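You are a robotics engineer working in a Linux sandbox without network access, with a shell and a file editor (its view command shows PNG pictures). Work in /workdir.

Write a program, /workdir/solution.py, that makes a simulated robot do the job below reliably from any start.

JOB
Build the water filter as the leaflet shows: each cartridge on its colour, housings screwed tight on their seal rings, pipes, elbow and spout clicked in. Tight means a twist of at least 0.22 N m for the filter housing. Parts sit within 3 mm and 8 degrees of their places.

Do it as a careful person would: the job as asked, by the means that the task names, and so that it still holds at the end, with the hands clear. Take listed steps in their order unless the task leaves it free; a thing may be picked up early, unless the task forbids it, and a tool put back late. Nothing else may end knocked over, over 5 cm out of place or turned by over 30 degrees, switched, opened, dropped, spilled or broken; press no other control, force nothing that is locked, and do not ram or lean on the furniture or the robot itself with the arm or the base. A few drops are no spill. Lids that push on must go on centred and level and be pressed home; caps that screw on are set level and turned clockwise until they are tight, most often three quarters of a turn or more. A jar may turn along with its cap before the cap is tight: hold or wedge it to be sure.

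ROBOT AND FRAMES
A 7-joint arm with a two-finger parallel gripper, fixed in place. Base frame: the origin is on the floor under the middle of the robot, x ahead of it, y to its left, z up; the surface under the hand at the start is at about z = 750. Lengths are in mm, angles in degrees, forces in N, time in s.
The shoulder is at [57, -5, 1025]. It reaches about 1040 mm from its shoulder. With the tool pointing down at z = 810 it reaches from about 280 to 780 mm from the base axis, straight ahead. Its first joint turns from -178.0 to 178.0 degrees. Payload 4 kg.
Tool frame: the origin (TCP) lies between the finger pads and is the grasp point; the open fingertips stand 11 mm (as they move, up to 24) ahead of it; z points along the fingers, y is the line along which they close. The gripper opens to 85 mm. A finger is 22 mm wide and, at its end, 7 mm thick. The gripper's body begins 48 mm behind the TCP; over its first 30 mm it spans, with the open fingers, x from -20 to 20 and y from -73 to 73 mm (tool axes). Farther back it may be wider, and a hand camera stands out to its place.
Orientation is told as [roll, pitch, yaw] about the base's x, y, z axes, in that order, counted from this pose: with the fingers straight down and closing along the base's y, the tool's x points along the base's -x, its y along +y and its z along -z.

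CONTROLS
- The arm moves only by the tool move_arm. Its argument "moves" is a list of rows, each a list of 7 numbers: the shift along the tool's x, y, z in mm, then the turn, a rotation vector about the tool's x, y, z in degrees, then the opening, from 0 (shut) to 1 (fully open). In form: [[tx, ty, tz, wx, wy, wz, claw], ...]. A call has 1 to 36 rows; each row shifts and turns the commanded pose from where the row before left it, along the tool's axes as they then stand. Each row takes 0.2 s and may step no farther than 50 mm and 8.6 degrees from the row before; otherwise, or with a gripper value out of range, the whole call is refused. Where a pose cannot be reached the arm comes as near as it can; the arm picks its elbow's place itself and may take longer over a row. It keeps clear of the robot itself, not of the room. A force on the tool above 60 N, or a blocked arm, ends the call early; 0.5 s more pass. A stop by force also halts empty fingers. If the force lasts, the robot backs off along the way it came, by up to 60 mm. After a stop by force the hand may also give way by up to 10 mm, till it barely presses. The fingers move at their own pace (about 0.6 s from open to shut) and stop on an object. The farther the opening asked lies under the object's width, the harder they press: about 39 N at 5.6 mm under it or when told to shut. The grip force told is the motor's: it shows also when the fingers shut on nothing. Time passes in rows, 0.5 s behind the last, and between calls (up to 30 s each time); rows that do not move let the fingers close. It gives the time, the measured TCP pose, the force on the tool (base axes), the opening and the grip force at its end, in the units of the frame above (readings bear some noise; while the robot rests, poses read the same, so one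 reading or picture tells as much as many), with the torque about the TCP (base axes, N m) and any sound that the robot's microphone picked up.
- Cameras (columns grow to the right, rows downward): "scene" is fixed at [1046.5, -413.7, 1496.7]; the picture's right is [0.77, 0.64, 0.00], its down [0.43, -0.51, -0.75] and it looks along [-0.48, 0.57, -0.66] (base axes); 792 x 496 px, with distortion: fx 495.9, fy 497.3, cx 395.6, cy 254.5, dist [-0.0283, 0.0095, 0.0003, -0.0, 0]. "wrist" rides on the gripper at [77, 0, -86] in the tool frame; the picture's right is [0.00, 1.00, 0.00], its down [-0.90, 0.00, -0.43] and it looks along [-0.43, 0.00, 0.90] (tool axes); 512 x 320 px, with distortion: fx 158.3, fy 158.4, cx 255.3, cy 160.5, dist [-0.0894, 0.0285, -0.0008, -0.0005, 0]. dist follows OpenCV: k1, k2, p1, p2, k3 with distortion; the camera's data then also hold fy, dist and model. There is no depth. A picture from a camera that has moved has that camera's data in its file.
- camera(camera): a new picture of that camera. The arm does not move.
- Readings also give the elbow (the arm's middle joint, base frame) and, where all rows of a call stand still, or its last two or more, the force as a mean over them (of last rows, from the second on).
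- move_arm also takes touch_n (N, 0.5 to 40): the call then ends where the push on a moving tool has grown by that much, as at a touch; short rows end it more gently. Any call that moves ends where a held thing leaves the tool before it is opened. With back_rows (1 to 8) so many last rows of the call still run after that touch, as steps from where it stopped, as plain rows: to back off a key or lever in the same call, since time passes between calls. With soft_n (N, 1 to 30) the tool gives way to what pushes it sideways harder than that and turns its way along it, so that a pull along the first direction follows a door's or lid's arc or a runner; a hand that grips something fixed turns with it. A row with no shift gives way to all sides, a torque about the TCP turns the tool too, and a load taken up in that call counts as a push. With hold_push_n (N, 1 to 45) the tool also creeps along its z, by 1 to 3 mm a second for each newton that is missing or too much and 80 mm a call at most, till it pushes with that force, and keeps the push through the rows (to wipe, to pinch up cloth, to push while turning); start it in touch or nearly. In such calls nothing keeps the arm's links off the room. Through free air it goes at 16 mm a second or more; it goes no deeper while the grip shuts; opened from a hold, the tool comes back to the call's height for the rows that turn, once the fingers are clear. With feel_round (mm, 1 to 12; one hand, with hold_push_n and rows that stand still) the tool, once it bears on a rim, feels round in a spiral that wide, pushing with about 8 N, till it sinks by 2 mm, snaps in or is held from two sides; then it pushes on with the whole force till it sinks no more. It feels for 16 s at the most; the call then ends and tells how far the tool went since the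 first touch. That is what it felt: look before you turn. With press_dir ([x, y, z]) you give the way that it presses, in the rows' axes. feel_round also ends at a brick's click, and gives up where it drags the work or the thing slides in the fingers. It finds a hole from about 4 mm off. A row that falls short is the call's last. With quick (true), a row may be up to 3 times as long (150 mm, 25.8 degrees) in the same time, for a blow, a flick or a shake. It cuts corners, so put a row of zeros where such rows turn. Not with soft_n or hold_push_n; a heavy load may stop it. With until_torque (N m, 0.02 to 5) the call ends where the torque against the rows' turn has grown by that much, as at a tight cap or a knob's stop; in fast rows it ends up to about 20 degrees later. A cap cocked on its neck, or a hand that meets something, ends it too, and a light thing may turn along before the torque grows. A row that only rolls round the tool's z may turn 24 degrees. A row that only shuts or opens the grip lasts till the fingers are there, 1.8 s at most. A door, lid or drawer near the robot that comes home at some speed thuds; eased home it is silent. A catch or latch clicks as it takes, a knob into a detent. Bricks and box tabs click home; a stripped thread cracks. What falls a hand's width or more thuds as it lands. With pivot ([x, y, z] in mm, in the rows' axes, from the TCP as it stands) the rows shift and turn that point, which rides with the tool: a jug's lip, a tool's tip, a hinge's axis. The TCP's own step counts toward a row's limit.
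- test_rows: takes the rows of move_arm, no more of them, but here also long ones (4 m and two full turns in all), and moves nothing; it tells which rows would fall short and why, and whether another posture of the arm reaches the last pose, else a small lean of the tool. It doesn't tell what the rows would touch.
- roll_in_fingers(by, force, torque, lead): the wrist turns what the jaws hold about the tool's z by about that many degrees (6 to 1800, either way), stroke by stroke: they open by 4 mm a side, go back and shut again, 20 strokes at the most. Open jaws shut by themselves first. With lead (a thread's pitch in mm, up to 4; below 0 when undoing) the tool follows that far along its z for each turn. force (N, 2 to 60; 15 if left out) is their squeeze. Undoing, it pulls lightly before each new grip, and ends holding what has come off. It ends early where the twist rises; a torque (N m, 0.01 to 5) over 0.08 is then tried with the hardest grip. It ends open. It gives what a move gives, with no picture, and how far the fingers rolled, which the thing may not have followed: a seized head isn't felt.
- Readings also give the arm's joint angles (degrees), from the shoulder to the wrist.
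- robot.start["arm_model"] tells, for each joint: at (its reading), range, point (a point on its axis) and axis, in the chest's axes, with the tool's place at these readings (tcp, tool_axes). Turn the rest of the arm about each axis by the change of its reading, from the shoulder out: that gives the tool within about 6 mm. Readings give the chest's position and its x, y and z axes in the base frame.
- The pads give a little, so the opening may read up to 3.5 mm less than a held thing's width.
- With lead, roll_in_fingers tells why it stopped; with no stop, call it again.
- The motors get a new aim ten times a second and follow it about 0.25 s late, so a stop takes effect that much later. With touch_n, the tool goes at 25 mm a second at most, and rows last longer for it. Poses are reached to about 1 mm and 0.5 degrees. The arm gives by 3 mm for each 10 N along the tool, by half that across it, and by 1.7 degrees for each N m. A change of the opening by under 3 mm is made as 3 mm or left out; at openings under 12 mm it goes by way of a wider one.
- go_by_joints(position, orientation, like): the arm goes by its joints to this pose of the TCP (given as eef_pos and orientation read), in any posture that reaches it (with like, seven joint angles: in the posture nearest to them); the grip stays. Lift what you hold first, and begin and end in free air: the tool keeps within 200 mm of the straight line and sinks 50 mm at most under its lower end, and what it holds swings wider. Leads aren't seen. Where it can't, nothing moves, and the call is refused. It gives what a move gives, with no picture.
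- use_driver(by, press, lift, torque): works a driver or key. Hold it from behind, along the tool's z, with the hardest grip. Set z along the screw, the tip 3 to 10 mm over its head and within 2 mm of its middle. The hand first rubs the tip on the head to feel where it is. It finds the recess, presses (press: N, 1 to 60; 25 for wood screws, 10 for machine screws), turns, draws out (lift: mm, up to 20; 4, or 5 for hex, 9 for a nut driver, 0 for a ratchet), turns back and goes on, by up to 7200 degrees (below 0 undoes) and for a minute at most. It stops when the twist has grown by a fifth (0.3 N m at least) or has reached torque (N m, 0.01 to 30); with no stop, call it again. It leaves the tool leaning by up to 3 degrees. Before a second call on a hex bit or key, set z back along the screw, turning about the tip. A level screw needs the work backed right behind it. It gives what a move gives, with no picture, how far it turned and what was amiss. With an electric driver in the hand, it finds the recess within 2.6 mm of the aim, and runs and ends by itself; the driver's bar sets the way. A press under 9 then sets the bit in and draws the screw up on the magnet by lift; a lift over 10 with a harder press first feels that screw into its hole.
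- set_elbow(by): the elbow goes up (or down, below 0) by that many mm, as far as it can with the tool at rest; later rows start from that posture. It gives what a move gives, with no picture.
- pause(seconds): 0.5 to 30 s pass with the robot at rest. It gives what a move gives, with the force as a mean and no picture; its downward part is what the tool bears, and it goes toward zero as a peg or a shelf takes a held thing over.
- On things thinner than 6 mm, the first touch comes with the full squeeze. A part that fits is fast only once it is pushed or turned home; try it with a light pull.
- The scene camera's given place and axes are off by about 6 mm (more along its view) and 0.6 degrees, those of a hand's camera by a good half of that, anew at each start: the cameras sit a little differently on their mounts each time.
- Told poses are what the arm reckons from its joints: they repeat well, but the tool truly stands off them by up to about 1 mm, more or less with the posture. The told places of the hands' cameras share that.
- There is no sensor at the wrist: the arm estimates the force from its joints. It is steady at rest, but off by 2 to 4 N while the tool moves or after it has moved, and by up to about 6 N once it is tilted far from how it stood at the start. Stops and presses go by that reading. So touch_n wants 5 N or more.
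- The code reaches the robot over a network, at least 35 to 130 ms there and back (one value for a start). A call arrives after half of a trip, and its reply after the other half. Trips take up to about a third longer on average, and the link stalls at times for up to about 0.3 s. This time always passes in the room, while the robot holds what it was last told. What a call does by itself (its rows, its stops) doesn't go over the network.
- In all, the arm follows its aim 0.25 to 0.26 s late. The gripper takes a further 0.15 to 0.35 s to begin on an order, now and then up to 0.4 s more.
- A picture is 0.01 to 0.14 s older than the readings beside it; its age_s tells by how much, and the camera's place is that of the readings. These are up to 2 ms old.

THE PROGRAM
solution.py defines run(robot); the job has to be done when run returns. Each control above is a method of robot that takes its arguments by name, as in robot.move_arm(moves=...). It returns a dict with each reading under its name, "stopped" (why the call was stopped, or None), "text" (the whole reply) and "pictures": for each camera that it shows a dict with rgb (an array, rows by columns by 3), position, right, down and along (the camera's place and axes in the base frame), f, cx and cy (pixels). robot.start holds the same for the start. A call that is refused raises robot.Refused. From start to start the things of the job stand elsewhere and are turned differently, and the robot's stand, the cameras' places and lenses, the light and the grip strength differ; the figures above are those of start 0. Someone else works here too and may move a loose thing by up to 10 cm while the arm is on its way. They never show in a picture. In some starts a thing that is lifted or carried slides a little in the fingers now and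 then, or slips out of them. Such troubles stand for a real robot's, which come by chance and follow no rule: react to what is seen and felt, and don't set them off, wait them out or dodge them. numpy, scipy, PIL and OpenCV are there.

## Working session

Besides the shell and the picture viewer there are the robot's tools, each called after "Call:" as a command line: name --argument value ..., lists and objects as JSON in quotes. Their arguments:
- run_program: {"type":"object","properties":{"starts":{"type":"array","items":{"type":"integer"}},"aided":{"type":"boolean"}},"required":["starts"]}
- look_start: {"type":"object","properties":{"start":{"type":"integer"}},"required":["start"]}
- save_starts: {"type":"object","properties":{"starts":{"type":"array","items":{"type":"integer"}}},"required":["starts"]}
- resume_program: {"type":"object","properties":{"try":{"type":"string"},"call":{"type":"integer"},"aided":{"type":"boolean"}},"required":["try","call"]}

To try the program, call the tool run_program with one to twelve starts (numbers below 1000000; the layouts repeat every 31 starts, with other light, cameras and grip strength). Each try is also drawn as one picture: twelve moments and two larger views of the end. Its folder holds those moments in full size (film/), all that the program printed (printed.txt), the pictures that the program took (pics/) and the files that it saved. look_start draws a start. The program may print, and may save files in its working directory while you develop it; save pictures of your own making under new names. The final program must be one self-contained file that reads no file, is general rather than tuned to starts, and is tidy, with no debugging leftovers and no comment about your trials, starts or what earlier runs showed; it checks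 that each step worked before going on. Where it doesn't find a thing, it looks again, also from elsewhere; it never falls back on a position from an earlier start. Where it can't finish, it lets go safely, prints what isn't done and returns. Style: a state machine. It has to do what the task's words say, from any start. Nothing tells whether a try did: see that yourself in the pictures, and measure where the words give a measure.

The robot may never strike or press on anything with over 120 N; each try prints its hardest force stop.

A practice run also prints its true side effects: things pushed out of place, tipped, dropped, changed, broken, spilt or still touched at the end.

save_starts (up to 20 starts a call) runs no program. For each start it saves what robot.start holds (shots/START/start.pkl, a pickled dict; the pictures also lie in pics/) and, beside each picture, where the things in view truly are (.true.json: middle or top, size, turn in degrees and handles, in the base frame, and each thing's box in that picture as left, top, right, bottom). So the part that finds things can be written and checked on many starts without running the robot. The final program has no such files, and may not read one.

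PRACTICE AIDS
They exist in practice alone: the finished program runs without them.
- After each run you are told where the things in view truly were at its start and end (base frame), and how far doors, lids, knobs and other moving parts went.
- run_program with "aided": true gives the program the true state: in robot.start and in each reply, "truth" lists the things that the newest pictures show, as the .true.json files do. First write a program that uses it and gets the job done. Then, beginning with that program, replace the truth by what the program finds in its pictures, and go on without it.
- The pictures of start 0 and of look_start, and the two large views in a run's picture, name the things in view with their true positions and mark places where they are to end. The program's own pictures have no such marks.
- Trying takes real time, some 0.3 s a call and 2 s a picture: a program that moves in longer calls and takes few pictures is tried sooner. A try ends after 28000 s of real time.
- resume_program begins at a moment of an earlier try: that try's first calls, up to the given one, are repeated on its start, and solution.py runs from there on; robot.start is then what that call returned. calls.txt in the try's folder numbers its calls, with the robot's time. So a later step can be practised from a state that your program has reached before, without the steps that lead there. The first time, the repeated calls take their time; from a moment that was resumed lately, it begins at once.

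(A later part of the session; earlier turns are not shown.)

```bash
cd /workdir; cat src/k_machine.py
```

```text
# ---------------------------------------------------------------------------------------------- the job

LIGHT_PUSH, SPOUT_PUSH, HELD_PUSH, FIRM_PUSH = 9.0, 10.5, 24.0, 36.0
TIGHT, TIGHT_ENOUGH = 0.4, 0.3  # N m; the twist that a housing is screwed to, and the least that counts
PITCH, STROKE_STEP = 3.0, 7.5
CAP_WIDTH, CAP_GRIP = 33.8, 114.0  # the height of the fingertips on the cap leaves the housing's dome free
MOST_TROUBLES, MOST_TRANSFERS = 8, 14

# Heights of a part's foot over the base's: where it ends, where the hand takes it, where it counts as entered and where
# it meets its seat; its free way above; and how it is held out. A ring is held out with its far side dipped.
Seating = namedtuple('Seating', 'home release entered rim rise poise', defaults=[UPRIGHT])
PLUGGED = Seating(38.3, 38.3, 45.0, SOCKET_TOP, 27.0)
SLIPPED_ON = Seating(DECK, NECK_TOP + 0.5, NECK_TOP + 3.5, NECK_TOP + 3, 20.0, about((*RING_WALL, 0), turn(Y, -3)) @ shift(-0.4, 0, 0))
LOWERED_IN = Seating(DECK, DECK, DECK + 7, NECK_TOP, 35.0)
SCREWED_ON = Seating(40.5, 49.6, 51.4, NECK_TOP, 98.0)
Step = namedtuple('Step', 'kind at seating')
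Origin = namedtuple('Origin', 'pose tool')  # where a part was taken, and how the hand stood

# Where a part is tried if it does not go in: along and across the line of sight.
RETRY_OFFSETS = ((0, 0), (2.2, 0), (-2.2, 0), (1.1, 1.9), (-1.1, -1.9), (4.4, 0), (-4.4, 0), (-1.1, 1.9), (1.1, -1.9), (6.6, 0), (-6.6, 0))

# The slack of a part's pose in the fingers, and the slides (along x, along z, about y) from which it is sought.
# A picture tells little of how far the shiny spout is from the camera.
HELD, HELD_SHINY = (0.8, 0.4, 0.8, 1.5, 2.2, 3.0), (0.1, 0.4, 0.1, 1.5, 0.1, 3.0)
FALLEN, SLID, LEANING = (0.4, 0.4, 4, 0.3, 0.3, 0.3), (6, 1, 6, 5, 15, 5), (0.4, 0.4, 1, 3, 3, 10)
SLIDES = ((0, 0, 0), (5, 0, 0), (-5, 0, 0), (0, 5, 0), (0, 10, 0), (0, 0, 12), (0, 0, -12), (0, 0, 25), (0, 0, -25))


class State(Enum):
    FIND_KIT = auto()
    SURVEY = auto()
    NEXT_STEP = auto()
    LOCATE = auto()
    PLAN = auto()
    SHOVE = auto()
    PICK = auto()
    CARRY = auto()
    SEAT = auto()
    SET_DOWN = auto()
    CHECK = auto()
    PRESS = auto()
    WIPE = auto()
    SWIVEL = auto()
    SCREW = auto()
    INSPECT = auto()
    RECOVER = auto()
    GIVE_UP = auto()
    END = auto()


class Builder:
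    """The state machine: each state is the method of its name and returns the next state."""

    def __init__(self, robot):
        self.robot = robot
        self.arm, self.scene = Arm(robot), Scene()
        self.eye = Eye(self.arm)
        self.mover = Mover(self.arm, self.eye, self.scene)
        self.planner = Planner(self.scene, self.arm.kinematics)
        self.steps, self.done = None, []  # the steps that are left, and (step, part) for those that are done
        self.part = self.transfer = self.origin = self.grip = self.stroke_ends = None
        self.views = []
        self.troubles = self.transfers = self.inspections = 0
        self.pressed = False

    def run(self):
        state = State.FIND_KIT
        while state is not State.END:
            try:
                state = getattr(self, state.name.lower())()
            except (Trouble, self.robot.Refused) as trouble:
                print(f'{state.name}: {trouble}')
                self.troubles += 1
                state = State.END if state is State.GIVE_UP else State.GIVE_UP if self.troubles > MOST_TROUBLES else State.RECOVER

    @property
    def step(self):
        return self.steps[0]

    def seat_pose(self, step, height):
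        return self.scene.base @ shift(*step.at, height)

    def offset(self, step, T):
        """How far a part's pose is from its place: a shift and a rotation vector."""
        home = self.seat_pose(step, step.seating.home)
        return min((untwist(inverse(home) @ T @ twin) for twin in step.kind.twins), key=lambda miss: np.linalg.norm(miss[3:]))

    def entered(self, step, T):
        """Whether a part with this pose stands in its seat, home or not."""
        miss, lean = self.offset(step, T), angle_between(T[:3, 2], Z)
        if step.kind is RINGS:
            return np.hypot(*miss[:2]) < 4 and lean < 25 and miss[2] + DECK < NECK_TOP + 4
        low = step.kind.swivels or miss[2] + step.seating.home < step.seating.entered + 3.5  # a single stem cannot rest on the rim
        return np.hypot(*miss[:2]) < 4 and lean < 14 and low

    def count_attempt(self, weight=1):
        self.transfers += weight
        if self.transfers > MOST_TRANSFERS:
            self.troubles = MOST_TROUBLES
            raise Trouble(f'the {self.step.kind.name} has been tried too often')

    # ------------------------------------------------------------------ finding things

    def find_kit(self):
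        """Find the base, set the hand camera right by it, and read the order of the cartridges off its necks."""
        arm, scene, mover = self.arm, self.scene, self.mover
        scene.tray, scene.leaflet, self.eye.whites = None, None, []
        overview = View(self.robot.camera(camera='scene')['pictures']['scene'], [])
        fit = scene.locate_base([overview], (450, 0), 750)
        radial = bearing(fit.pose[:3, 3] if fit.support > LIKELY else arm.tool[:3, 3])
        high = pointing(430 * heading(radial) + 1100 * Z, radial)
        mover.require(arm.go_by_joints(high, arm.kinematics.solve(high)[0]))
        views = [self.eye.look()]
        if fit.support < LIKELY or self.troubles:
            for side in (-50, 50, 0):
                mover.travel(turn(Z, side) @ high)
                views.append(self.eye.look())
            fit = scene.locate_base(views, (450, 0), 750)
        scene.base = fit.pose
        scene.locate_surroundings(views + [overview])
        if scene.floor(scene.base[:3, 3]) != TRAY_Z:
            raise Trouble('the tray is not found')
        deck = apply(scene.base, (0, 0, DECK))
        self.views = [mover.look_at(deck, 225, azimuth=azimuth, leans=leans)
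                      for azimuth, leans in ((115, [0]), (0, [0]), (0, [35, 25, 15]), (-110, [0]), (-110, [-20]))]
        scene.base = scene.locate_base(self.views, deck, 120).pose
        self.views += self.sweep()
        scene.base = self.eye.calibrate(self.views, on_tray(scene.base))
        if scene.refit_base(self.views[:5]).support < SURE:
            raise Trouble('the base is not found')
        scene.locate_surroundings(self.views)
        scene.map_ground(self.views)
        self.steps = ([Step(PIPES, at, PLUGGED) for at in PIPE_SEATS] + [Step(ELBOWS, INLET, PLUGGED)]
                      + [Step(RINGS, at, SLIPPED_ON) for at in NECKS]
                      + [Step(kind, at, LOWERED_IN) for kind, at in zip(scene.neck_colours(self.views[:5]), NECKS)]
                      + [Step(HOUSINGS, at, SCREWED_ON) for at in NECKS] + [Step(SPOUTS, OUTLET, PLUGGED)])
        self.find_parts()
        return State.NEXT_STEP

    def sweep(self, xs=(-340, -170, 0, 170, 340), ys=(-80, 90), height=300):
        """Views of the tray from a grid of places above it."""
        places = [(x, y, 0) for k, x in enumerate(xs) for y in ys[::(-1) ** k]]
        return [self.mover.look_at(apply(self.scene.tray, place), height) for place in places]

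    def find_parts(self):
        """Find the parts that are not yet mounted, from further places if need be; one may already stand in its seat."""
        scene, self.part = self.scene, None
        known = [thing for thing in scene.things if not thing.mounted and not scene.over_base(thing.middle)]
        fits = [scene.measure(thing, self.views) for thing in known]
        scene.things = ([thing for thing in scene.things if thing.mounted]
                        + [Thing(thing.kind, fit.pose) for thing, fit in zip(known, fits) if fit.proof > DOUBTFUL])
        if self.transfers and scene.missing(self.step.kind):
            self.search_seat(self.step)
        scene.find_missing(self.views, scene.tray[:3, 3], 600, slants=[0])
        if any(scene.missing(kind) for kind in KINDS):
            self.views += self.sweep((480, 255, 85, -85, -255, -480), (-150, 0, 200), 250)
            scene.find_missing(self.views, scene.tray[:3, 3], 600, least=DOUBTFUL)

    def search_seat(self, step):
        views = self.look_at_seat(step)
        fit = max((self.seen_at_seat(step, Thing(step.kind, self.seat_pose(step, DECK) @ turn(Z, yaw)), views)
                   for yaw in range(0, 360 if step.kind.swivels else 1, 30)), key=lambda each: each.support)
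        if fit.support > (0.42 if step.kind is SPOUTS else LIKELY):
            self.scene.things.append(Thing(step.kind, fit.pose))

    def survey(self):
        """Find the base and the loose parts anew; look from further places if one is missing."""
        scene = self.scene
        self.arm.set_opening(FULL_WIDTH)
        self.views = self.sweep()
        fit = scene.refit_base(self.views)
        if fit.support < LIKELY:
            fit = max(fit, scene.locate_base(self.views, scene.tray[:3, 3], 500), key=lambda each: each.support)
        scene.move_base(fit.pose)
        self.find_parts()
        if self.steps and not scene.loose(self.step.kind):
            self.troubles += 2
            raise Trouble(f'no {self.step.kind.name} is found')
        return State.NEXT_STEP

    def next_step(self):
        if not self.steps:
            return State.INSPECT
        loose = self.scene.loose(self.step.kind)
        if not loose:
            return State.SURVEY
        home = self.seat_pose(self.step, 0)[:2, 3]
        at_seat = [thing for thing in loose if np.linalg.norm(thing.pose[:2, 3] - home) < 25]
        self.part = min(at_seat or loose, key=self.planner.ease)
        return State.CHECK if self.entered(self.step, self.part.pose) else State.LOCATE

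    def locate(self):
        """Measure the step's part closely, and see whether the parts round it are still where they were."""
        scene, part = self.scene, self.part
        self.arm.set_opening(FULL_WIDTH)
        centre = part.middle
        self.views = [self.mover.look_at(np.r_[centre[:2], TRAY_Z], aside=aside, height=250) for aside in (80, -80)]
        lost = []
        for thing in [thing for thing in scene.things if not thing.mounted and np.linalg.norm(thing.middle - centre) < 260]:
            fit = scene.measure(thing, self.views)
            if fit.support > LIKELY:
                thing.pose = fit.pose
            elif thing is part or (fit.support < 0.25 and fit.sought > 40):
                lost.append(thing)
        scene.things = [thing for thing in scene.things if thing not in lost]
        for thing in lost:
            scene.find_missing(self.views, thing.middle, 170, [thing.kind], least=DOUBTFUL if thing is part else LIKELY)
        if any(scene.missing(thing.kind) for thing in lost):
            raise Trouble(f'a {lost[0].kind.name} is no longer where it was')
        self.part = min(scene.loose(part.kind), key=lambda thing: np.linalg.norm(thing.middle - centre))
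        return State.PLAN if np.linalg.norm(self.part.middle - centre) < 40 else State.NEXT_STEP

    # ------------------------------------------------------------------ moving a part

    def plan(self):
        self.count_attempt()
        seating = self.step.seating
        self.transfer = self.planner.plan(self.part, Place(self.seat_pose(self.step, seating.release), seating.rise, True))
        hopeless = self.transfer is NO_TRANSFER or (self.scene.snags and self.transfer.grasp.leeway)
        self.stroke_ends = self.planner.shove(self.part) if hopeless else None
        if self.transfer is NO_TRANSFER and not self.stroke_ends:
            raise Trouble(f'the {self.step.kind.name} cannot be taken')
        return State.SHOVE if self.stroke_ends else State.PICK

    def shove(self):
        """Push a part that the fingers cannot get round a little way along."""
        arm, (start, end) = self.arm, self.stroke_ends
        arm.set_opening(0)
        self.mover.travel(backed(start, STAND_OFF))
        self.mover.require(arm.move(start, 8, touch_n=9))
        arm.move(end, 5, touch_n=10)
        blocked = np.linalg.norm((arm.tool - start)[:3, 3]) < 15
        arm.move(shift(4 * unit((start - end)[:3, 3])) @ arm.tool)
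        self.mover.require(arm.move(backed(arm.tool, STAND_OFF), 12))
        self.scene.snags = self.scene.snags + [start] if blocked else []
        return State.LOCATE

    def pick(self):
        """Look once more from just before the part, then take it and lift it."""
        arm, scene, mover = self.arm, self.scene, self.mover
        _, thing, grasp, twin, _ = self.transfer
        arm.set_opening(grasp.opening)
        planned = thing.pose @ twin @ grasp.pose
        mover.travel(backed(planned, STAND_OFF))
        view = self.eye.look()
        fit = scene.measure(thing, self.views + [view], square=False)
        near = scene.refit(Thing(thing.kind, fit.pose), [view], (0.7, 0.7, 0.5, 1, 1, 1), (3, 2), thing)
        if near.support < 0.33 and near.sought > 15:
            self.troubles += 1
            return State.LOCATE
        thing.pose = fit.pose @ twin
        tool = thing.pose @ grasp.pose
        if self.planner.room(thing).hand_gap(tool, grasp.opening) < -1 - grasp.leeway:
            self.views.append(view)
            return State.PLAN
        try:
            mover.close_on(thing, grasp, tool)
            self.origin = Origin(thing.pose, tool)
            if not mover.lift(self.planner.lift(thing.kind)):
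                raise Trouble(f'the {thing.kind.name} holds fast')
        except Trouble:
            self.planner.failed.append((thing.kind, grasp))
            scene.snags.append(tool)
            raise
        self.grip, self.pressed, arm.sounds = mover.load.pose, False, ''
        return State.CARRY

    def fit_load(self, view, grip, slack=None, **options):
        slack = slack or (HELD_SHINY if self.mover.carried.kind is SPOUTS else HELD)
        pads = view.tool @ shift(0, 0, fingertip(view.width) - 6)
        return fit_pose(self.mover.load.shape, view.tool @ grip, [view], slack, frame=pads, **options)

    def kept_grip(self, view, grip, certainty):
        """The fit of the part if it still sits as in `grip`; one that strays far from that has no support."""
        fit = self.fit_load(view, grip, reaches=NEAR)
        strayed = np.linalg.norm((fit.pose - view.tool @ grip)[:3, 3]) > 3.5 / certainty ** 2
        return fit._replace(support=0.0) if strayed else fit

    def slid_grip(self, view):
        """The best fit of the part if it has slid in the fingers: most likely straight down, else by turning."""
        guess, shiny = view.tool @ self.grip, self.mover.carried.kind is SPOUTS
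        fits = [self.fit_load(view, self.grip, reaches=NEAR)]
        if not shiny or angle_between(guess[:3, 2], Z) < 45:
            fits += [fit_pose(self.mover.load.shape, raised(guess, -drop), [view], FALLEN, NEAR) for drop in (6, 12, 18, 26)]
        if not shiny:
            turned = [self.fit_load(view, self.grip, SLID, nudge=np.array([x, 0, z, 0, tilt, 0])) for x, z, tilt in SLIDES]
< truncated lines 287-327 >
..., (*offset, height))) @ self.goal_tool(), 7, rest=1, touch_n=9))

    def check_room(self):
        if self.mover.room().hand_gap(self.goal_tool(), self.arm.width) < -2.5:
            raise Trouble('the part sits too badly in the fingers')

    def carry(self):
        place = self.transfer.place
        self.examine_load(0.55)
        self.grip = self.mover.load.pose
        self.check_room()
        self.mover.travel(raised(self.goal_tool(), place.rise))
        return State.SEAT if place.seat else State.SET_DOWN

    def set_down(self):
        """Lower the part until it touches, and let it go."""
        arm, mover = self.arm, self.mover
        self.examine_load(0.65)
        goal = self.goal_tool()
        mover.require(arm.move(raised(goal, 8), touch_n=8))
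        free = arm.settle()
        arm.sink(goal, free, 3.5, -8)
        arm.unload(free)
        mover.require(True)
        thing = mover.carried
        mover.let_go()
        thing.pose = thing.kind.lying(thing.pose, self.scene.floor(thing.middle))
        return State.LOCATE

    # ------------------------------------------------------------------ seating a part

    def seat(self):
        """Bring the part into its seat and let it go; where it does not go in, try again a little to the side."""
        arm, mover, seating = self.arm, self.mover, self.step.seating
        rim = seating.rim - seating.release
        if seating is SCREWED_ON:
            self.align(seating.rise - 4)
            mover.require(arm.move(raised(self.goal_tool(), rim + 15), 10, touch_n=9))
        self.align(rim + 9)
        for offset in RETRY_OFFSETS:
            self.align(rim + 3.5, offset)
            free = arm.settle()
            seated = self.lower_in(self.goal_tool(), free)
            arm.unload(free)
            if seated or not mover.holds() or not mover.lift(self.goal_tool()[2, 3] + rim + 9 - arm.aim[2, 3]):
                mover.let_go()
                return State.CHECK
        raise Trouble(f'the {self.step.kind.name} does not go into its seat')

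    def lower_in(self, goal, free):
        """Lower the part until it rests in its seat or clicks in; where it binds, rock it under a light push.

        The smooth spout is not rocked, as it would creep in the fingers.
        """
        arm, seating = self.arm, self.step.seating
        push, radii = (SPOUT_PUSH, ()) if self.step.kind is SPOUTS else (LIGHT_PUSH / (1 if seating is PLUGGED else 2), (1.2, 1.8))
        entered = seating.entered - seating.release
        for radius in radii:
            if not arm.sink(goal, free, push, entered) and self.mover.holds():
                arm.rock((arm.tool @ self.mover.load.pose)[:3, 3], radius)
        if not arm.sink(goal, free, push, entered):
            return False
        if arm.sink(goal, free, 4.5, 1.5 if seating is PLUGGED else -5) and 'snap' not in arm.sounds and arm.force[2] - free[2] < 4:
            return False  # nothing resists: the part has gone past its seat
        if seating is PLUGGED and 'snap' not in arm.sounds:
            arm.sink(goal, free, HELD_PUSH, -3)
        return True

    def seen_at_seat(self, step, part, views):
        """The best fit of a part in its seat, at any height that it can have there; on a single stem it can lean till it clicks."""
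        kind, seating = step.kind, step.seating
        yaws = self.offset(step, part.pose)[5] + np.array([0, -15, 15]) if kind.swivels else [0.0]
        slack = (1.0, 1.0, 2, 8, 8, 1) if kind is RINGS else (0.3, 0.3, 2, 1.2, 1.2, 10 if kind.swivels else 1)
        guesses = [(self.seat_pose(step, height) @ turn(Z, yaw), slack, 0.0)
                   for height in np.arange(seating.home, seating.rim + 2, 4.5) for yaw in yaws]
        if kind.swivels:
            guesses += [(self.seat_pose(step, seating.entered - 1) @ turn(heading(side), 7) @ turn(Z, yaws[0]), LEANING, 0.06)
                        for side in range(0, 360, 45)]
        fits = [(self.scene.refit(Thing(kind, T), views, slack, NEAR, part, T), handicap) for T, slack, handicap in guesses]
        return max(fits, key=lambda pair: pair[0].support - pair[1])[0]

    def look_at_seat(self, step, first=()):
        seat, height = self.seat_pose(step, DECK)[:3, 3], 290 if step.kind is SPOUTS else 225
        views = list(first) + [self.mover.look_at(seat, height, aside=aside) for aside in (90, -90)[len(first):]]
        fit = self.scene.refit_base(views)
        if fit.support > LIKELY:
            self.scene.move_base(fit.pose)
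        return views

    def check(self):
        """See that the part is in its seat, and what it still needs."""
        step, part, arm = self.step, self.part, self.arm
        here = [self.eye.look()] if np.linalg.norm(arm.tool[:3, 3] - part.middle) < 160 else []
        self.views = self.look_at_seat(step, here)
        fit = self.seen_at_seat(step, part, self.views)
        part.pose, miss = fit.pose, self.offset(step, fit.pose)
        if fit.support < DOUBTFUL or not self.entered(step, fit.pose):
            raise Trouble(f'the {step.kind.name} is not in its seat')
        if step.seating is SCREWED_ON:
            return State.SCREW
        if step.seating is SLIPPED_ON and (miss[2] > 4.5 or np.hypot(*miss[3:5]) > 10):
            return State.WIPE
        if step.seating is PLUGGED and 'snap' not in arm.sounds and not self.pressed:
            return State.PRESS
        if step.kind.swivels and abs(miss[5]) > 3:
            return State.SWIVEL
        return self.step_done()

    def step_done(self):
        self.part.pose, self.part.mounted = self.seat_pose(self.step, self.step.seating.home), True
        self.done.append((self.steps.pop(0), self.part))
        self.troubles = self.transfers = 0
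        self.planner.failed, self.scene.snags = [], []
        self.arm.sounds = ''
        return State.NEXT_STEP

    def upright_at_home(self):
        yaw = self.offset(self.step, self.part.pose)[5] if self.step.kind.swivels else 0.0
        return self.seat_pose(self.step, self.step.seating.home) @ turn(Z, yaw)

    def hover(self, push, tool):
        """Bring the fingers to where they begin to press; returns the force that is read there."""
        self.arm.set_opening(push.opening)
        self.mover.travel(backed(tool, STAND_OFF))
        self.mover.require(self.arm.move(tool, 12, touch_n=9))
        self.arm.set_opening(push.width)
        return self.arm.settle()

    def withdraw(self, push, free, height):
        self.arm.unload(free)
        self.arm.set_opening(push.opening)
        self.mover.require(self.arm.rise(height) and self.arm.move(backed(self.arm.tool, STAND_OFF), 15))

    def press(self):
        """Meet a plug where it leans, and push it upright and home with the fingertips."""
        arm = self.arm
        self.count_attempt(3)
        push, goal = self.planner.push(self.part, self.upright_at_home(), self.part.kind.twins)
        lean = self.part.pose[:3, 2] * [1, 1, 0] * apply(push.pose, (0, 0, fingertip(push.width)))[2]
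        free = self.hover(push, shift(lean) @ raised(goal, 12))
        arm.move(raised(goal, 12), 3, touch_n=9)
        arm.move(goal, 4, touch_n=7)
        arm.sink(goal, free, FIRM_PUSH, -6)
        self.pressed = arm.force[2] - free[2] > FIRM_PUSH and arm.tool[2, 3] - goal[2, 3] < 2.2
        self.withdraw(push, free, 5)
        return State.CHECK

    def wipe(self):
        """Wipe a ring off the rim of its neck, outward and down, on the side where it hangs."""
        arm, home = self.arm, self.upright_at_home()
        self.count_attempt(2)
        side = bearing(-self.part.pose[:3, 2])
        push, goal = self.planner.push(self.part, home, [turn(Z, side + more - bearing(home[:3, 0])) for more in (0, 12, -12)])
        above, on_rim, outside = (shift(height * Z - inward * heading(side)) @ goal for inward, height in ((4, 12), (4, 5.5), (0.4, 4.5)))
        free = self.hover(push, above)
        arm.move(on_rim, 3, rest=1, touch_n=9)
        arm.move(outside, 1, rest=1)
        arm.sink(goal, free, LIGHT_PUSH, -1)
        self.withdraw(push, free, 15)
        return State.CHECK

    def swivel(self):
        """Turn the part in its socket to point the way that the leaflet shows."""
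        arm, mover, part = self.arm, self.mover, self.part
        self.count_attempt(2)
        part.pose = self.upright_at_home()
        _, grasp, tools = self.planner.swivel(part, -self.offset(self.step, part.pose)[5])
        arm.set_opening(grasp.opening)
        mover.travel(backed(tools[0], STAND_OFF))
        mover.close_on(part, grasp, tools[0])
        arm.follow(tools[1:], rest=1, touch_n=15)
        mover.let_go()
        return State.CHECK

    def stroke(self):
        """Tool poses on the cap of the tight housing, in steps of a clockwise stroke; the tool leans if it has to."""
        room, centre = self.planner.room(self.part), self.seat_pose(self.step, SCREWED_ON.home + CAP_GRIP)[:3, 3]

        def free(T):
            return room.hand_gap(T, CAP_WIDTH + 12) > 0 and self.arm.kinematics.solve(T, raised(T, 20)) is not None

        for lean in (0, 8, 15, 22, 30):
            grip = shift(0, 0, 11 * np.sin(np.radians(lean))) @ backed(pointing((0, 0, 0), 0, lean), fingertip(CAP_WIDTH))
            left, right = (list(takewhile(free, [shift(centre) @ turn(Z, bearing(centre) + side * angle) @ grip
                                                 for angle in np.arange(0, 128, STROKE_STEP)])) for side in (1, -1))
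            if len(left) + len(right) > 16:
                return left[::-1] + right[1:]
        raise Trouble('the housing cannot be reached')

    def tighten(self):
        """Wind the arm up against the cap in small steps with the hardest grip; tells whether the cap takes the twist."""
        arm = self.arm
        free = arm.torque[2]
        arm.set_opening(0)
        for _ in range(12):
            if arm.torque[2] - free < TIGHT:
                arm.move(about(self.part.pose[:3, 3], turn(Z, -0.4)) @ arm.aim, rest=2)
        held = arm.torque[2]
        arm.set_opening(CAP_WIDTH + 12)
        return held - arm.torque[2] > TIGHT_ENOUGH

    def screw(self):
        """Turn the housing clockwise, stroke by stroke and following its thread down, until it takes the twist."""
        arm, mover, step = self.arm, self.mover, self.step
        self.count_attempt(3)
        arc, height, tight = self.stroke(), max(self.offset(step, self.part.pose)[2], 0.0), False
        quick = angle_between(arc[0][:3, 2], -Z) < 1
        pace = 3 if quick else 1
        arc, descent = arc[::pace], PITCH * STROKE_STEP * pace / 360
        arm.set_opening(CAP_WIDTH + 12)
        mover.travel(raised(arc[0], height + 20))
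        arm.settle()
        mover.require(arm.move(raised(arc[0], height), 7, touch_n=9))
        for _ in range(3 + 200 // (pace * len(arc))):
            arm.set_opening(CAP_WIDTH - 2.8)  # a grip that slips before the thread can suffer
            if arm.width < CAP_WIDTH - 1.8 or arm.width > CAP_WIDTH + 3.5:
                arm.set_opening(CAP_WIDTH + 12)
                raise Trouble('the fingers did not close on the cap')
            heights = np.maximum(height - descent * np.arange(len(arc)), 0)
            stopped = not arm.follow([raised(T, h) for T, h in zip(arc, heights)][1:], until_torque=TIGHT, quick=quick)
            arm.set_opening(CAP_WIDTH + 12)
            reached = int(np.argmin([np.linalg.norm(untwist(inverse(T) @ arm.tool)[3:]) for T in arc]))
            height = heights[reached]
            tight = (stopped or height == 0) and self.tighten()
            if tight:
                break
            mover.require(arm.follow([raised(T, height) for T in arc[reached::-1]], rest=1, quick=quick))
        mover.require(arm.rise(35, step=12))
        fit = self.seen_at_seat(step, self.part, self.look_at_seat(step))
        self.part.pose = fit.pose
        if fit.support < DOUBTFUL:
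            raise Trouble('the housing is not on its neck')
        return self.step_done() if tight and self.offset(step, fit.pose)[2] < 2.8 else State.SCREW

    # ------------------------------------------------------------------ ending

    def inspect(self):
        """See that the parts that show are still as they should be, and take the hand clear."""
        self.arm.set_opening(FULL_WIDTH)
        for at in (INLET, OUTLET):
            step, part = next((step, part) for step, part in self.done if step.at == at)
            fit = self.seen_at_seat(step, part, self.look_at_seat(step))
            miss = self.offset(step, fit.pose)
            if fit.support < DOUBTFUL or abs(miss[5]) > 5 or miss[2] > 3:
                self.inspections += 1
                self.done.remove((step, part))
                self.steps.append(step)
                self.part, part.pose, part.mounted, self.pressed = part, fit.pose, False, False
                return State.CHECK if self.inspections < 4 else State.GIVE_UP
        self.mover.travel(self.mover.viewpoint(self.scene.base[:3, 3], 380))
        print('The water filter is built.')
        return State.END

    def way_back(self):
        """Where to put the held part down again: as it lay before or, if it has slid too far, with the hand as it stood."""
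        load, origin = self.mover.load, self.origin
        tool = origin.pose @ inverse(load.pose)
        if self.arm.kinematics.solve(tool, raised(tool, 20)) is not None and self.mover.room().hand_gap(tool, load.width) > -1:
            return Place(origin.pose)
        before, now = (apply(T, load.shape.skin)[:, 2].min() for T in (origin.pose, origin.tool @ load.pose))
        return Place(raised(origin.tool @ load.pose, max(before - now, 0.0)))

    def recover(self):
        """Put down what the hand holds, get clear of the parts and look at everything anew."""
        arm, mover = self.arm, self.mover
        if not mover.load or arm.width < SHUT:
            mover.carried = mover.load = None
            arm.move(backed(arm.tool, 25), 10)
        elif mover.holds() and self.origin and mover.lift(max(25.0, self.goal_tool()[2, 3] + self.transfer.place.rise - arm.aim[2, 3])):
            self.transfer, self.origin = self.transfer._replace(place=self.way_back()), None
            mover.travel(raised(self.goal_tool(), self.transfer.place.rise))
            self.set_down()
        else:
            free = arm.force if np.linalg.norm(arm.force) < 6 else np.zeros(3)
            arm.rise(-200, step=8, touch_n=8)
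            arm.unload(free)
            mover.let_go()
        return State.FIND_KIT if self.steps is None else State.SURVEY

    def give_up(self):
        names = ['everything'] if self.steps is None else [step.kind.name for step in self.steps] or ['the last inspection']
        print('Not done: ' + ', '.join(names))
        self.recover()
        self.mover.travel(self.mover.room().overhead(self.arm.tool, self.arm.width))
        return State.END


def run(robot):
    Builder(robot).run()
```

```bash
cd /workdir; sed -n 283,332p src/k_machine.py; cat src/j_move.py
```

```text
        if not shiny or angle_between(guess[:3, 2], Z) < 45:
            fits += [fit_pose(self.mover.load.shape, raised(guess, -drop), [view], FALLEN, NEAR) for drop in (6, 12, 18, 26)]
        if not shiny:
            turned = [self.fit_load(view, self.grip, SLID, nudge=np.array([x, 0, z, 0, tilt, 0])) for x, z, tilt in SLIDES]
            fits += [fit._replace(support=fit.support - 0.15) for fit in turned]
        return max(fits, key=lambda each: each.support)

    def examine_load(self, certainty=0.8):
        """Measure how the part sits in the fingers; a small change is believed if the picture supports it that well.

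        A slide must show again from higher up, before another background.
        """
        mover, view = self.mover, self.eye.look()
        mover.require(True)
        fit = self.kept_grip(view, self.grip, certainty)
        slid = self.slid_grip(view) if fit.support < 0.8 else fit
        if slid.support > max(fit.support + 0.15, SURE):
            grip = inverse(view.tool) @ slid.pose
            mover.lift(30)
            view = self.eye.look()
            fit, again = (self.kept_grip(view, each, certainty) for each in (self.grip, grip))
            if again.support > max(fit.support + 0.1, SURE):
                fit, self.grip = again, inverse(view.tool) @ again.pose
                mover.load = mover.load._replace(pose=self.grip)
        if fit.support > certainty:
            mover.load = mover.load._replace(pose=inverse(view.tool) @ fit.pose)
        mover.carried.pose = view.tool @ mover.load.pose
        return view

    def goal_tool(self):
        place = self.transfer.place
        return place.pose @ (self.step.seating.poise if place.seat else UPRIGHT) @ inverse(self.mover.load.pose)

    def align(self, height, offset=(0, 0)):
        """Look at the part and the base together, and bring the part over its seat at a height above its goal."""
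        scene, place = self.scene, self.transfer.place
        fit = scene.refit_base([self.examine_load()])
        if fit.support < 0.22 and fit.sought > 25:
            raise Trouble('the base is no longer where it was')
        if fit.support > LIKELY:
            self.transfer = self.transfer._replace(place=place._replace(pose=fit.pose @ inverse(scene.base) @ place.pose))
            scene.move_base(fit.pose)
        self.check_room()
        sight = bearing(place.pose[:3, 3] - (self.arm.tool @ self.eye.mount)[:3, 3])
        self.mover.require(self.arm.move(shift(apply(turn(Z, sight), (*offset, height))) @ self.goal_tool(), 7, rest=1, touch_n=9))

    def check_room(self):
        if self.mover.room().hand_gap(self.goal_tool(), self.arm.width) < -2.5:
            raise Trouble('the part sits too badly in the fingers')

# ---------------------------------------------------------------------------------------------- moving about


class Mover:
    """Takes the hand, and the part that it holds, from place to place and looks at things."""

    def __init__(self, arm, eye, scene):
        self.arm, self.eye, self.scene = arm, eye, scene
        self.carried = self.load = None

    def room(self):
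        return Room(self.scene, self.arm.kinematics, self.carried)

    def holds(self):
        return self.load is not None and self.arm.width > max(SHUT, self.load.width - 6)

    def require(self, arrived):
        if self.load and not self.holds():
            raise Trouble(f'the {self.carried.kind.name} slipped out of the fingers')
        if not arrived:
            raise Trouble(f'a move ended early: {self.arm.stopped or "out of reach"}')

    def travel(self, target):
        """Rise, swing over at the travelling height and come down to the target."""
        arm, room = self.arm, self.room()
        step = 25.0 if self.load else 40.0
        high, end = (room.overhead(T, arm.width, self.load) for T in (arm.tool, target))
        solved = arm.kinematics.solve(end)
        if solved is None:
            raise Trouble('the place is out of reach')
        if np.linalg.norm(high[:3, 3] - arm.tool[:3, 3]) > 3:
            self.require(arm.move(high, step) or np.linalg.norm(arm.force) < 15)
        count = int(max(np.abs(solved[0] - arm.joints).max() / 6.5, np.linalg.norm(end[:3, 3] - arm.tool[:3, 3]) / step)) + 1
        shares = np.linspace(0, 1, count + 1)[:, None]
        path = arm.kinematics.forward(arm.joints + shares * (solved[0] - arm.joints))
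        offset = untwist(inverse(path[0]) @ arm.tool)
        path = [room.overhead(T @ twist(offset * (1 - share)), arm.width, self.load) for T, share in zip(path[1:-1], shares[1:])]
        if not arm.follow(path + [end]):
            self.require(np.linalg.norm(arm.force) < 15)
            self.require(arm.move(room.overhead(raised(arm.tool, 50), arm.width, self.load), step) or np.linalg.norm(arm.force) < 15)
            self.require(arm.go_by_joints(room.overhead(raised(end, 50), arm.width, self.load), solved[0]))
            self.require(arm.move(end, step))
        if end[2, 3] > target[2, 3] + 0.5:
            self.require(arm.move(target, 15, touch_n=15))
        self.require(True)

    def viewpoint(self, point, height, aside=0.0, azimuth=0.0, leans=(0, 15, 30, 45)):
        """A tool pose whose camera looks down on a point, from a little to its side; as near to that as the arm can."""
        kinematics, radial, room = self.arm.kinematics, bearing(point), self.room()
        for outward, share in product((0, 60, 120), (1, 0.75, 0.5, 0)):
            facing, tools = radial + share * azimuth, []
            for lean in leans:
                tool = pointing((0, 0, 0), facing, lean)
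                camera = point + height * (Z - np.tan(np.radians(lean - 8)) * heading(facing))
                camera += aside * heading(radial + 90) + outward * heading(radial)
                tools.append(shift(camera - (tool @ self.eye.mount)[:3, 3]) @ tool)
            for tool in sorted(tools, key=lambda T: max(kinematics.stretch(T), kinematics.span - 10)):
                tool = room.overhead(tool, self.arm.width, self.load)
                if kinematics.solve(tool) is not None:
                    return tool
        raise Trouble('the place cannot be looked at')

    def look_at(self, point, height=240.0, **options):
        self.travel(self.viewpoint(point, height, **options))
        return self.eye.look()

    def close_on(self, thing, grasp, tool):
        """Come at a part along the fingers and close them on it."""
        arm = self.arm
        self.require(arm.move(backed(tool, 14), 16, touch_n=15))
        self.require(arm.move(tool, 7, rest=1, touch_n=9) or np.linalg.norm((arm.tool - tool)[:3, 3]) < 1.5)
        arm.set_opening(0)
        arm.follow([arm.aim], rest=1)
        if not -4.5 < arm.width - grasp.width < 4:
            closed = arm.width
            arm.set_opening(grasp.opening)
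            raise Trouble(f'the fingers closed to {closed:.0f} mm, not on the {thing.kind.name}')
        held = inverse(arm.tool) @ thing.pose
        self.carried, self.load = thing, Load(thing.kind.shape, shift(0, -(held @ grasp.pose)[1, 3], 0) @ held, arm.width)

    def lift(self, height):
        """Lift the part straight up; tells whether it came free, and stops pulling if it holds fast."""
        arm, free = self.arm, self.arm.force
        stuck = not arm.rise(height, step=5, touch_n=11) and arm.force[2] < free[2] - 5
        self.require(True)
        if stuck:
            arm.unload(free)
        return not stuck

    def let_go(self):
        """Open the fingers as far as there is room, and draw them back."""
        arm, room, thing = self.arm, self.room(), self.carried
        skin = apply(self.load.pose, self.load.shape.skin)
        way = [arm.tool, *straight(arm.tool, backed(arm.tool, STAND_OFF), 15)]

        def clear(width):
            own = min(box_distance(finger_boxes(width), skin + [0, 0, back]).min() for back in range(0, int(STAND_OFF), 6))
            return min(own - 2, *(room.hand_gap(T, width) for T in way), 3.0)

        thing.pose = arm.tool @ self.load.pose
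        self.carried = self.load = None
        arm.set_opening(max((min(arm.width + play, FULL_WIDTH) for play in (20, 15, 10)), key=clear))
        self.require(arm.move(backed(arm.tool, STAND_OFF), 12))
```

```bash
cd /workdir; cat src/g_kinds.py src/e_hand.py src/c_parts.py
```

```text
# ---------------------------------------------------------------------------------------------- kinds of parts

Grasp = namedtuple('Grasp', 'pose width opening cost leeway', defaults=[0.0])  # pose: the tool in the part's frame
Handle = namedtuple('Handle', 'point axis width endwise cost', defaults=[False, 0.0])  # a rod, to be pinched across or by its ends
Effort = namedtuple('Effort', 'skews play leeway')  # how widely grasps are sought, the fingers' play, and the safety margin given up
Rest = namedtuple('Rest', 'orientation period')  # a way to lie, and the yaw after which that looks the same


def pinches(closing, width, lows, tilts, depths=(11,), at=(0, 0), play=10.0, cost=0.0):
    """Grasps on an upright line of a part, closing along the bearing `closing`.

    The pads touch the line from a height in `lows` upward and pass it by one of `depths`; the tool leans by one of
    `tilts` from straight down.
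    """
    across, side = heading(closing), heading(closing + 90)
    grasps = {}
    for low, tilt, depth, roll in product(lows, tilts, depths, (1, -1)):
        sine, cosine = np.sin(np.radians(abs(tilt))), np.cos(np.radians(tilt))
        ahead = min(depth - 11 * cosine, 12 * sine)
        entry = max(-ahead * sine / max(cosine, 1e-3), (ahead * cosine - 11) / max(sine, 1e-3))
        toward = side if tilt >= 0 else -side
        approach = sine * toward - cosine * Z
        tip = np.array([*at, low - entry]) + ahead * toward
        tool = pose(np.array([np.cross(roll * across, approach), roll * across, approach]).T, tip - fingertip(width) * approach)
        grasps[low, tilt, round(ahead), roll] = Grasp(tool, width, width + play, cost + 0.25 * max(0, 9 - depth))
    return list(grasps.values())


def prods(width, point, line=0, tilts=(0, 10, -10, 20, -20, 30, -30)):
    """Ways to bear on a point from above with the lowest edges of the fingertips, which run along the bearing `line`."""
    tools = [pointing(point, line + side, tilt) @ shift(11 * np.sign(tilt), 0, -fingertip(width)) for side in (90, -90) for tilt in tilts]
    return [Grasp(tool, width, width + 6 * (width > 0), 0.0) for tool in tools]


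@dataclass(eq=False)
class Kind:
    name: str
    shape: Shape
    count: int
    twins: list  # turns that leave the part looking the same
    rests: list
    grasps: list
    pushes: tuple = ()  # ways to press the part home
    handles: tuple = ()
    swivels: bool = False  # it can be turned in its socket

    def __post_init__(self):
        self.round = len(self.twins) > 2
        self.grasps = self.fitting(self.grasps)

    def fitting(self, grasps):
        """The grasps in which the open fingers clear the part."""
        return [grasp for grasp in grasps
                if box_distance(finger_boxes(grasp.opening), apply(inverse(grasp.pose), self.shape.skin)).min() > 1.5]

    def squared(self, T):
        """Of a part's twin poses, the one nearest to its listed way of lying."""
        if self.round:
            return T @ turn(Z, np.degrees(np.arctan2(-T[2, 0], T[2, 1])))
        return max((T @ twin for twin in self.twins), key=lambda each: each[2, 1])

    def nearest_rest(self, T):
        return max(self.rests, key=lambda rest: rest.orientation[2, :3] @ T[2, :3])

    def lying(self, T, floor):
        """The pose in which the part comes to rest when it is let go at T."""
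        T = self.squared(T)
        orientation = pose(T[:3, :3]) @ aligning(self.nearest_rest(T).orientation[2, :3], T[2, :3])
        return shift(*apply(T, self.shape.middle)[:2], 0) @ resting(self.shape, orientation, floor)

    def grasps_for(self, T, effort):
        """The standard grasps, and those on the handles that suit the way the part lies, skewed about the handles' axes."""
        grasps, down = [], -T[2, :3]
        for handle, sense, skew in product(self.handles, (1, -1), effort.skews):
            if abs(down @ handle.axis) < 0.75 and not (skew and handle.endwise):
                level = unit(np.cross(down, handle.axis))
                line = sense * (level if handle.endwise else np.array(handle.axis, float))
                under = unit(down - line * (down @ line)) if not handle.endwise else unit(np.cross(handle.axis, level))
                frame = pose(np.array([np.cross(under, line), under, line]).T, handle.point) @ turn(Z, skew)
                for tilt, depth in product((35, 45, 60, 75, 90)[:5 if sense > 0 else 4], (3.5, 6.5) if skew else DEPTHS[:2]):
                    half = min(11, depth / max(np.sin(np.radians(2 * tilt)), 1e-3))
                    pinched = pinches(0, handle.width, (-half,), (tilt,), (depth,), play=8 if skew else 10, cost=handle.cost + 0.8 + abs(skew) / 20)
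                    grasps += [grasp._replace(pose=frame @ grasp.pose) for grasp in pinched if grasp.pose[1, 0] < 0.3]
        return [grasp._replace(opening=min(grasp.opening, grasp.width + effort.play), leeway=effort.leeway)
                for grasp in self.grasps + self.fitting(grasps)]


def turns(count):
    return [turn(Z, 360 * k / count) for k in range(count)]


UPRIGHT = np.eye(4)
LEANS = np.arange(0, 91, 15)
BOTH_WAYS = np.arange(-90, 91, 15)
DEPTHS = (4.5, 6.5, 11)
RING_WALL = (26.65, 0)
SKEWS = (0, 7, -7, 14, -14, 25, -25)
PLAIN, SKEWED, CRAMPED = Effort((0,), 14, 0.0), Effort(SKEWS, 14, 0.0), Effort(SKEWS, 5, 1.2)

PIPES = Kind('pipe', PIPE, 2, turns(2), [Rest(UPRIGHT, 180), Rest(turn(X, 90), 360)],
             pinches(0, 56, (19,), LEANS, DEPTHS) + pinches(90, 15.8, (19,), (-30, -15, 0, 15, 30), at=(20, 0), cost=5),
             prods(33, (0, 0, 37)),
             [Handle((0, 0, 23), X, 56, True)] + [Handle((x, 0, 10), Z, 15.8) for x in (-20, 20)]
             + [Handle((x, 0, 18.5), Z, 37, True) for x in (-20, 20)])
ELBOWS = Kind('elbow', ELBOW, 1, turns(1), [Rest(turn(X, 90), 360), Rest(turn(X, -90), 360), Rest(UPRIGHT, 360)],
              pinches(90, 15.8, (19,), (-45, -30, -15, 0, 15, 30, 45))
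              + pinches(0, 36.9, (20,), BOTH_WAYS, DEPTHS, at=(-10.5, 0), cost=0.3),
              [push for line in (0, 45, 90, 135) for push in prods(0, (0, 0, 37), line)],
              [Handle((0, 0, 9), Z, 15.8), Handle((0, 0, 15), Z, 15.8), Handle((-21, 0, 29), X, 15),
               Handle((0, 0, 18.5), Z, 37, True), Handle((-10.5, 0, 29), X, 36.9, True)], swivels=True)
SPOUTS = Kind('spout', SPOUT, 1, turns(1), [Rest(turn(Y, 92.4), 360), Rest(turn(Y, -92.4), 360), Rest(UPRIGHT, 360)],
              [grasp for depth, cost in ((4.5, 1.6), (6.5, 0.6), (8.5, 0), (11, 0))
               for grasp in pinches(90, 18, (20,), BOTH_WAYS, (depth,), cost=cost)]
              + pinches(90, 10, (60,), BOTH_WAYS, DEPTHS, play=14, cost=0.5) + pinches(90, 10, (80,), BOTH_WAYS, DEPTHS, play=14, cost=1)
              + pinches(0, 10, (80, 100), BOTH_WAYS, play=14, cost=1),
              [grasp._replace(width=0) for closing in range(0, 180, 30) for grasp in pinches(closing, 10, (43,), BOTH_WAYS, play=14)],
              [Handle((0, 0, 25), Z, 18)] + [Handle((0, 0, z), Z, 10) for z in (60, 90)]
              + [Handle(np.add(a, b) / 2, unit(np.subtract(b, a)), width, cost=width / 2.5)
                 for a, b, width in zip(HOOK, HOOK[1:], (13, 14, 10, 17, 16, 11))],
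              swivels=True)
RINGS = Kind('seal ring', RING, 3, turns(24), [Rest(UPRIGHT, 1)],
             pinches(0, 6.8, (0.7,), (0,), at=RING_WALL, play=14)
             + pinches(0, 6.8, (1.3,), (0,), at=RING_WALL, play=14, cost=0.5)
             + pinches(0, 6.8, (2.0,), (-12, 12), (6,), at=RING_WALL, play=14, cost=2),
             prods(0, (32.2, 0, 13), 0, (0, 10, -10, 20, -20)) + prods(0, (25.6, 0, 13), 90, (10, -10)) + prods(0, (26.3, 0, 13), 90, (20, -20)))
CARTRIDGES = [Kind(name, shape, 1, turns(24) + [shift(0, 0, 100) @ turn(X, 180) @ twin for twin in turns(24)],
                   [Rest(UPRIGHT, 1), Rest(turn(X, 90), 180)],
                   pinches(0, 38.6, (75,), LEANS, play=14) + pinches(0, 38.6, (45,), (75, 90), play=14)
                   + pinches(0, 38.6, (75,), (45, 60, 90), (4,)) + pinches(0, 38.6, (45,), (90,), (4,)))
              for name, shape in (('sediment cartridge', SEDIMENT), ('carbon cartridge', CARBON), ('mineral cartridge', MINERAL))]
HOUSINGS = Kind('housing', HOUSING, 3, turns(24), [Rest(UPRIGHT, 1), Rest(turn(X, 90), 360)],
                pinches(0, 33.8, (113,), (0, 10, 20), play=14) + pinches(0, 33.8, (115,), (30, 38, 45, 52, 60), play=14)
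                + pinches(0, 53.6, (60,), (60, 75, 90), (5, 11), play=12, cost=1),
                handles=[Handle((0, 0, 30), Z, 53.6, cost=1), Handle((0, 0, 75), Z, 53.6), Handle((0, 0, 117), Z, 33.8, cost=2)])
KINDS = [HOUSINGS, *CARTRIDGES, RINGS, PIPES, ELBOWS, SPOUTS]


# ---------------------------------------------------------------------------------------------- the hand

FULL_WIDTH, SHUT = 85.0, 2.5


def fingertip(width):
    """How far the fingertips stand ahead of the TCP: the fingers swing forward as they close."""
    return 11 + 0.95 * (np.sqrt(57.15 ** 2 - (width / 2 - 4.9) ** 2) - 43.04)


def finger_boxes(width):
    """Boxes (lowest corner, highest corner) round both fingers in the tool frame; the pads come first."""
    half, tip = width / 2, fingertip(width)
    boxes = []
    for x, inner, outer, back, front in (
            (11, half, half + 7.5, tip - 20, tip),
            (7.5, half + 5, half + 12.5, tip - 20, tip - 4),
            (11, half, half + 13, tip - 38, tip - 20),
            (14, half + 2, half + 22, tip - 46, tip - 34),
            (20, half + 2, half + 32, tip - 60, tip - 42),
            (20, min(half + 2, 0.5 * half + 6), max(half + 32, 58 + 0.3 * half), -95, tip - 60)):
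        boxes += [((-x, inner, back), (x, outer, front)), ((-x, -outer, back), (x, -inner, front))]
    return np.array(boxes)


BODY_BOXES = np.array([
    ((-22, -38, -100), (22, 38, -60)),       # palm
    ((-40, -42, -150), (40, 42, -96)),       # gripper housing
    ((-47, -47, -340), (47, 47, -140)),      # wrist
    ((60, -22, -122), (100, 22, -78)),       # hand camera
    ((30, -15, -140), (80, 15, -102)),       # its bracket
    ((30, -48, -200), (90, 48, -143)),       # sensor head on the wrist
    ((-60, -26, -140), (-30, 26, -88)),      # block opposite the camera
], float)


def hand_boxes(width):
    return np.vstack([finger_boxes(width), BODY_BOXES])


BOX_MARGINS = np.repeat([1.0, 0.3, 2.0, 3.0, 4.0, 5.0, 8.0], [2] * 6 + [len(BODY_BOXES)])
OWN_MARGINS = np.repeat([-0.5, 5.0], [12, len(BODY_BOXES)])  # toward the part that the hand comes for


def box_corners(boxes):
    picks = np.array([[i, j, k] for i in (0, 1) for j in (0, 1) for k in (0, 1)])
    return boxes[:, picks, np.arange(3)]


def box_distance(boxes, points):
    """The distance from each box to the nearest of the points; negative if one is inside."""
    if not len(points):
        return np.full(len(boxes), np.inf)
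    gap = np.maximum(boxes[:, None, 0] - points, points - boxes[:, None, 1])
    return (np.linalg.norm(np.maximum(gap, 0), axis=2) + np.minimum(gap.max(2), 0)).min(1)


def mask_hand(view, tool, width):
    """Mark the pixels that the hand covers."""
    view.free[:] = 1
    for corners in box_corners(np.vstack([finger_boxes(width), BODY_BOXES[:1]])):
        points = np.vstack([(corners[:, None] * (1 - k) + corners * k).reshape(-1, 3) for k in (0, 0.25, 0.5)])
        outline = cv2.convexHull(np.int32(view.project(apply(tool, points)) * 8))
        cv2.fillConvexPoly(view.free, outline, 0, shift=3)
    view.free = cv2.erode(view.free, np.ones((3, 3), np.uint8))


# ---------------------------------------------------------------------------------------------- the kit

TABLE_Z, TRAY_Z = 749.7, 754.7

# The base's frame lies under its middle, with x from IN to OUT and the sockets on the -y side.
DECK, SOCKET_TOP, NECK_TOP = 36.0, 50.0, 53.0
BASE_HALF = np.array([155.0, 64.0])
PIPE_SEATS, INLET, OUTLET = ((-42.5, -42), (42.5, -42)), (-132, -42), (132, -42)
NECKS = ((-85, 22), (0, 22), (85, 22))
STEM, STEM_RADIUS = 11.7, 4.2

PORTS = ([post(DECK, SOCKET_TOP, 8.6, BLUE, 4.6, (x + dx, y)) for x, y in PIPE_SEATS for dx in (-20, 20)]
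         + [post(DECK, SOCKET_TOP, 8.5, GREY, 4.9, at) for at in (INLET, OUTLET)]
         + [post(DECK, NECK_TOP, 23.5, WHITE, 20.1, at) for at in NECKS])
BASE = Shape(PORTS + [post(DECK, DECK + 0.1, port.bore, SHADE, at=port.start[:2]) for port in PORTS], backdrop=WHITE,
             blocks=[np.vstack([lattice(np.linspace(-155, 155, 45), np.linspace(-64, 64, 19), [DECK])]
                               + [outline(*BASE_HALF, z, 7) for z in (0, 9, 18, 27)])])

# The tray's frame lies on its floor, with the rails for the rings on the -y side.
TRAY_HALF, RAIL_TOP, HOLDER = np.array([370.0, 160.0]), 9.4, (325, 124.5)
STANDS = ([post(0, 11, 8.5, SLATE, 4.8, at) for at in ((-245, 115), (-205, 115), (-245, 45), (-205, 45), (-305, 95))]
          + [post(0, 36, 13.5, SLATE, 10.5, HOLDER)])
TRAY = Shape(STANDS + [Rod((x - 31, y, 7), (x + 31, y, 7), 2, SLATE) for x in (-95, 0, 95) for y in (-104, -72)]
             + [Rod((-368, y, 4), (368, y, 4), 3, SLATE) for y in (-158, 158)]
             + [Rod((x, -158, 4), (x, 158, 4), 3, SLATE) for x in (-368, 368)])

# The leaflet's frame lies on the table under the middle of its lower edge; it leans back toward +y.
LEAFLET_HALF, LEAFLET_LENGTH, LEAFLET_LEAN = 210.0, 297.0, turn(X, -27)
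LEAFLET = apply(LEAFLET_LEAN, lattice(np.linspace(-LEAFLET_HALF, LEAFLET_HALF, 43), [0], np.linspace(0, LEAFLET_LENGTH, 31)))
LEAFLET_STAND = lattice(np.linspace(-214, 214, 23), np.linspace(8, 190, 10), [3])

# Each part's frame lies at its lowest point, with z up as it is mounted.
PIPE = Shape([rod for x in (-20, 20) for rod in (post(0, STEM, STEM_RADIUS, PALE, at=(x, 0)),
                                                post(STEM, 34, 7.9, PALE, at=(x, 0)), post(34, 37, 6.6, PALE, at=(x, 0)))]
             + [Rod((-13, 0, 29.2), (13, 0, 29.2), 6.2, BLUE)])
ELBOW = Shape([post(0, STEM, STEM_RADIUS, GREY), post(STEM, 34, 7.9, GREY), post(34, 37, 6.6, GREY),
               Rod((0, 0, 29), (-25.5, 0, 29), 7, GREY), Rod((-25.5, 0, 29), (-29, 0, 29), 7.9, RED)])
HOOK = [(0, -y, z) for y, z in ((0, 118), (5.5, 130), (17, 137), (39, 137), (47.5, 131.5), (50.5, 121), (50.5, 108))]
SPOUT = Shape([post(0, 12, STEM_RADIUS, CHROME), post(12, 33, 8.9, CHROME), post(33, 39, 8.4, CHROME), post(39, 42, 6.4, CHROME),
               post(42, 118, 4.8, CHROME)] + [Rod(start, end, 4.8, CHROME) for start, end in zip(HOOK, HOOK[1:])])
SPOUT_FEET = np.array([(0, 0, 13, 10), (*HOOK[1], 4.8), (*HOOK[-2], 4.8)])  # the balls that it lies on: middles and radii
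RING = Shape([post(0.4, 4.6, 29, RED, 24.3)])
SEDIMENT, CARBON = Shape([post(0, 100, 19.2, PALE, 4.6)]), Shape([post(0, 100, 19.2, BLACK)])
MINERAL = Shape([post(low, high, 19.2, colour, 4.6) for low, high, colour in ((8, 91, GREEN), (99, 100, GREEN), (0, 8, CLEAR), (91, 99, CLEAR))])
HOUSING = Shape([post(0, 8, 27.6, BLUE, 24.5), post(8, 99.5, 26.8, CLEAR, 24.5), post(99.5, 103.5, 27.4, BLUE),
                 post(103.5, 127, 16.9, BLUE)])
```

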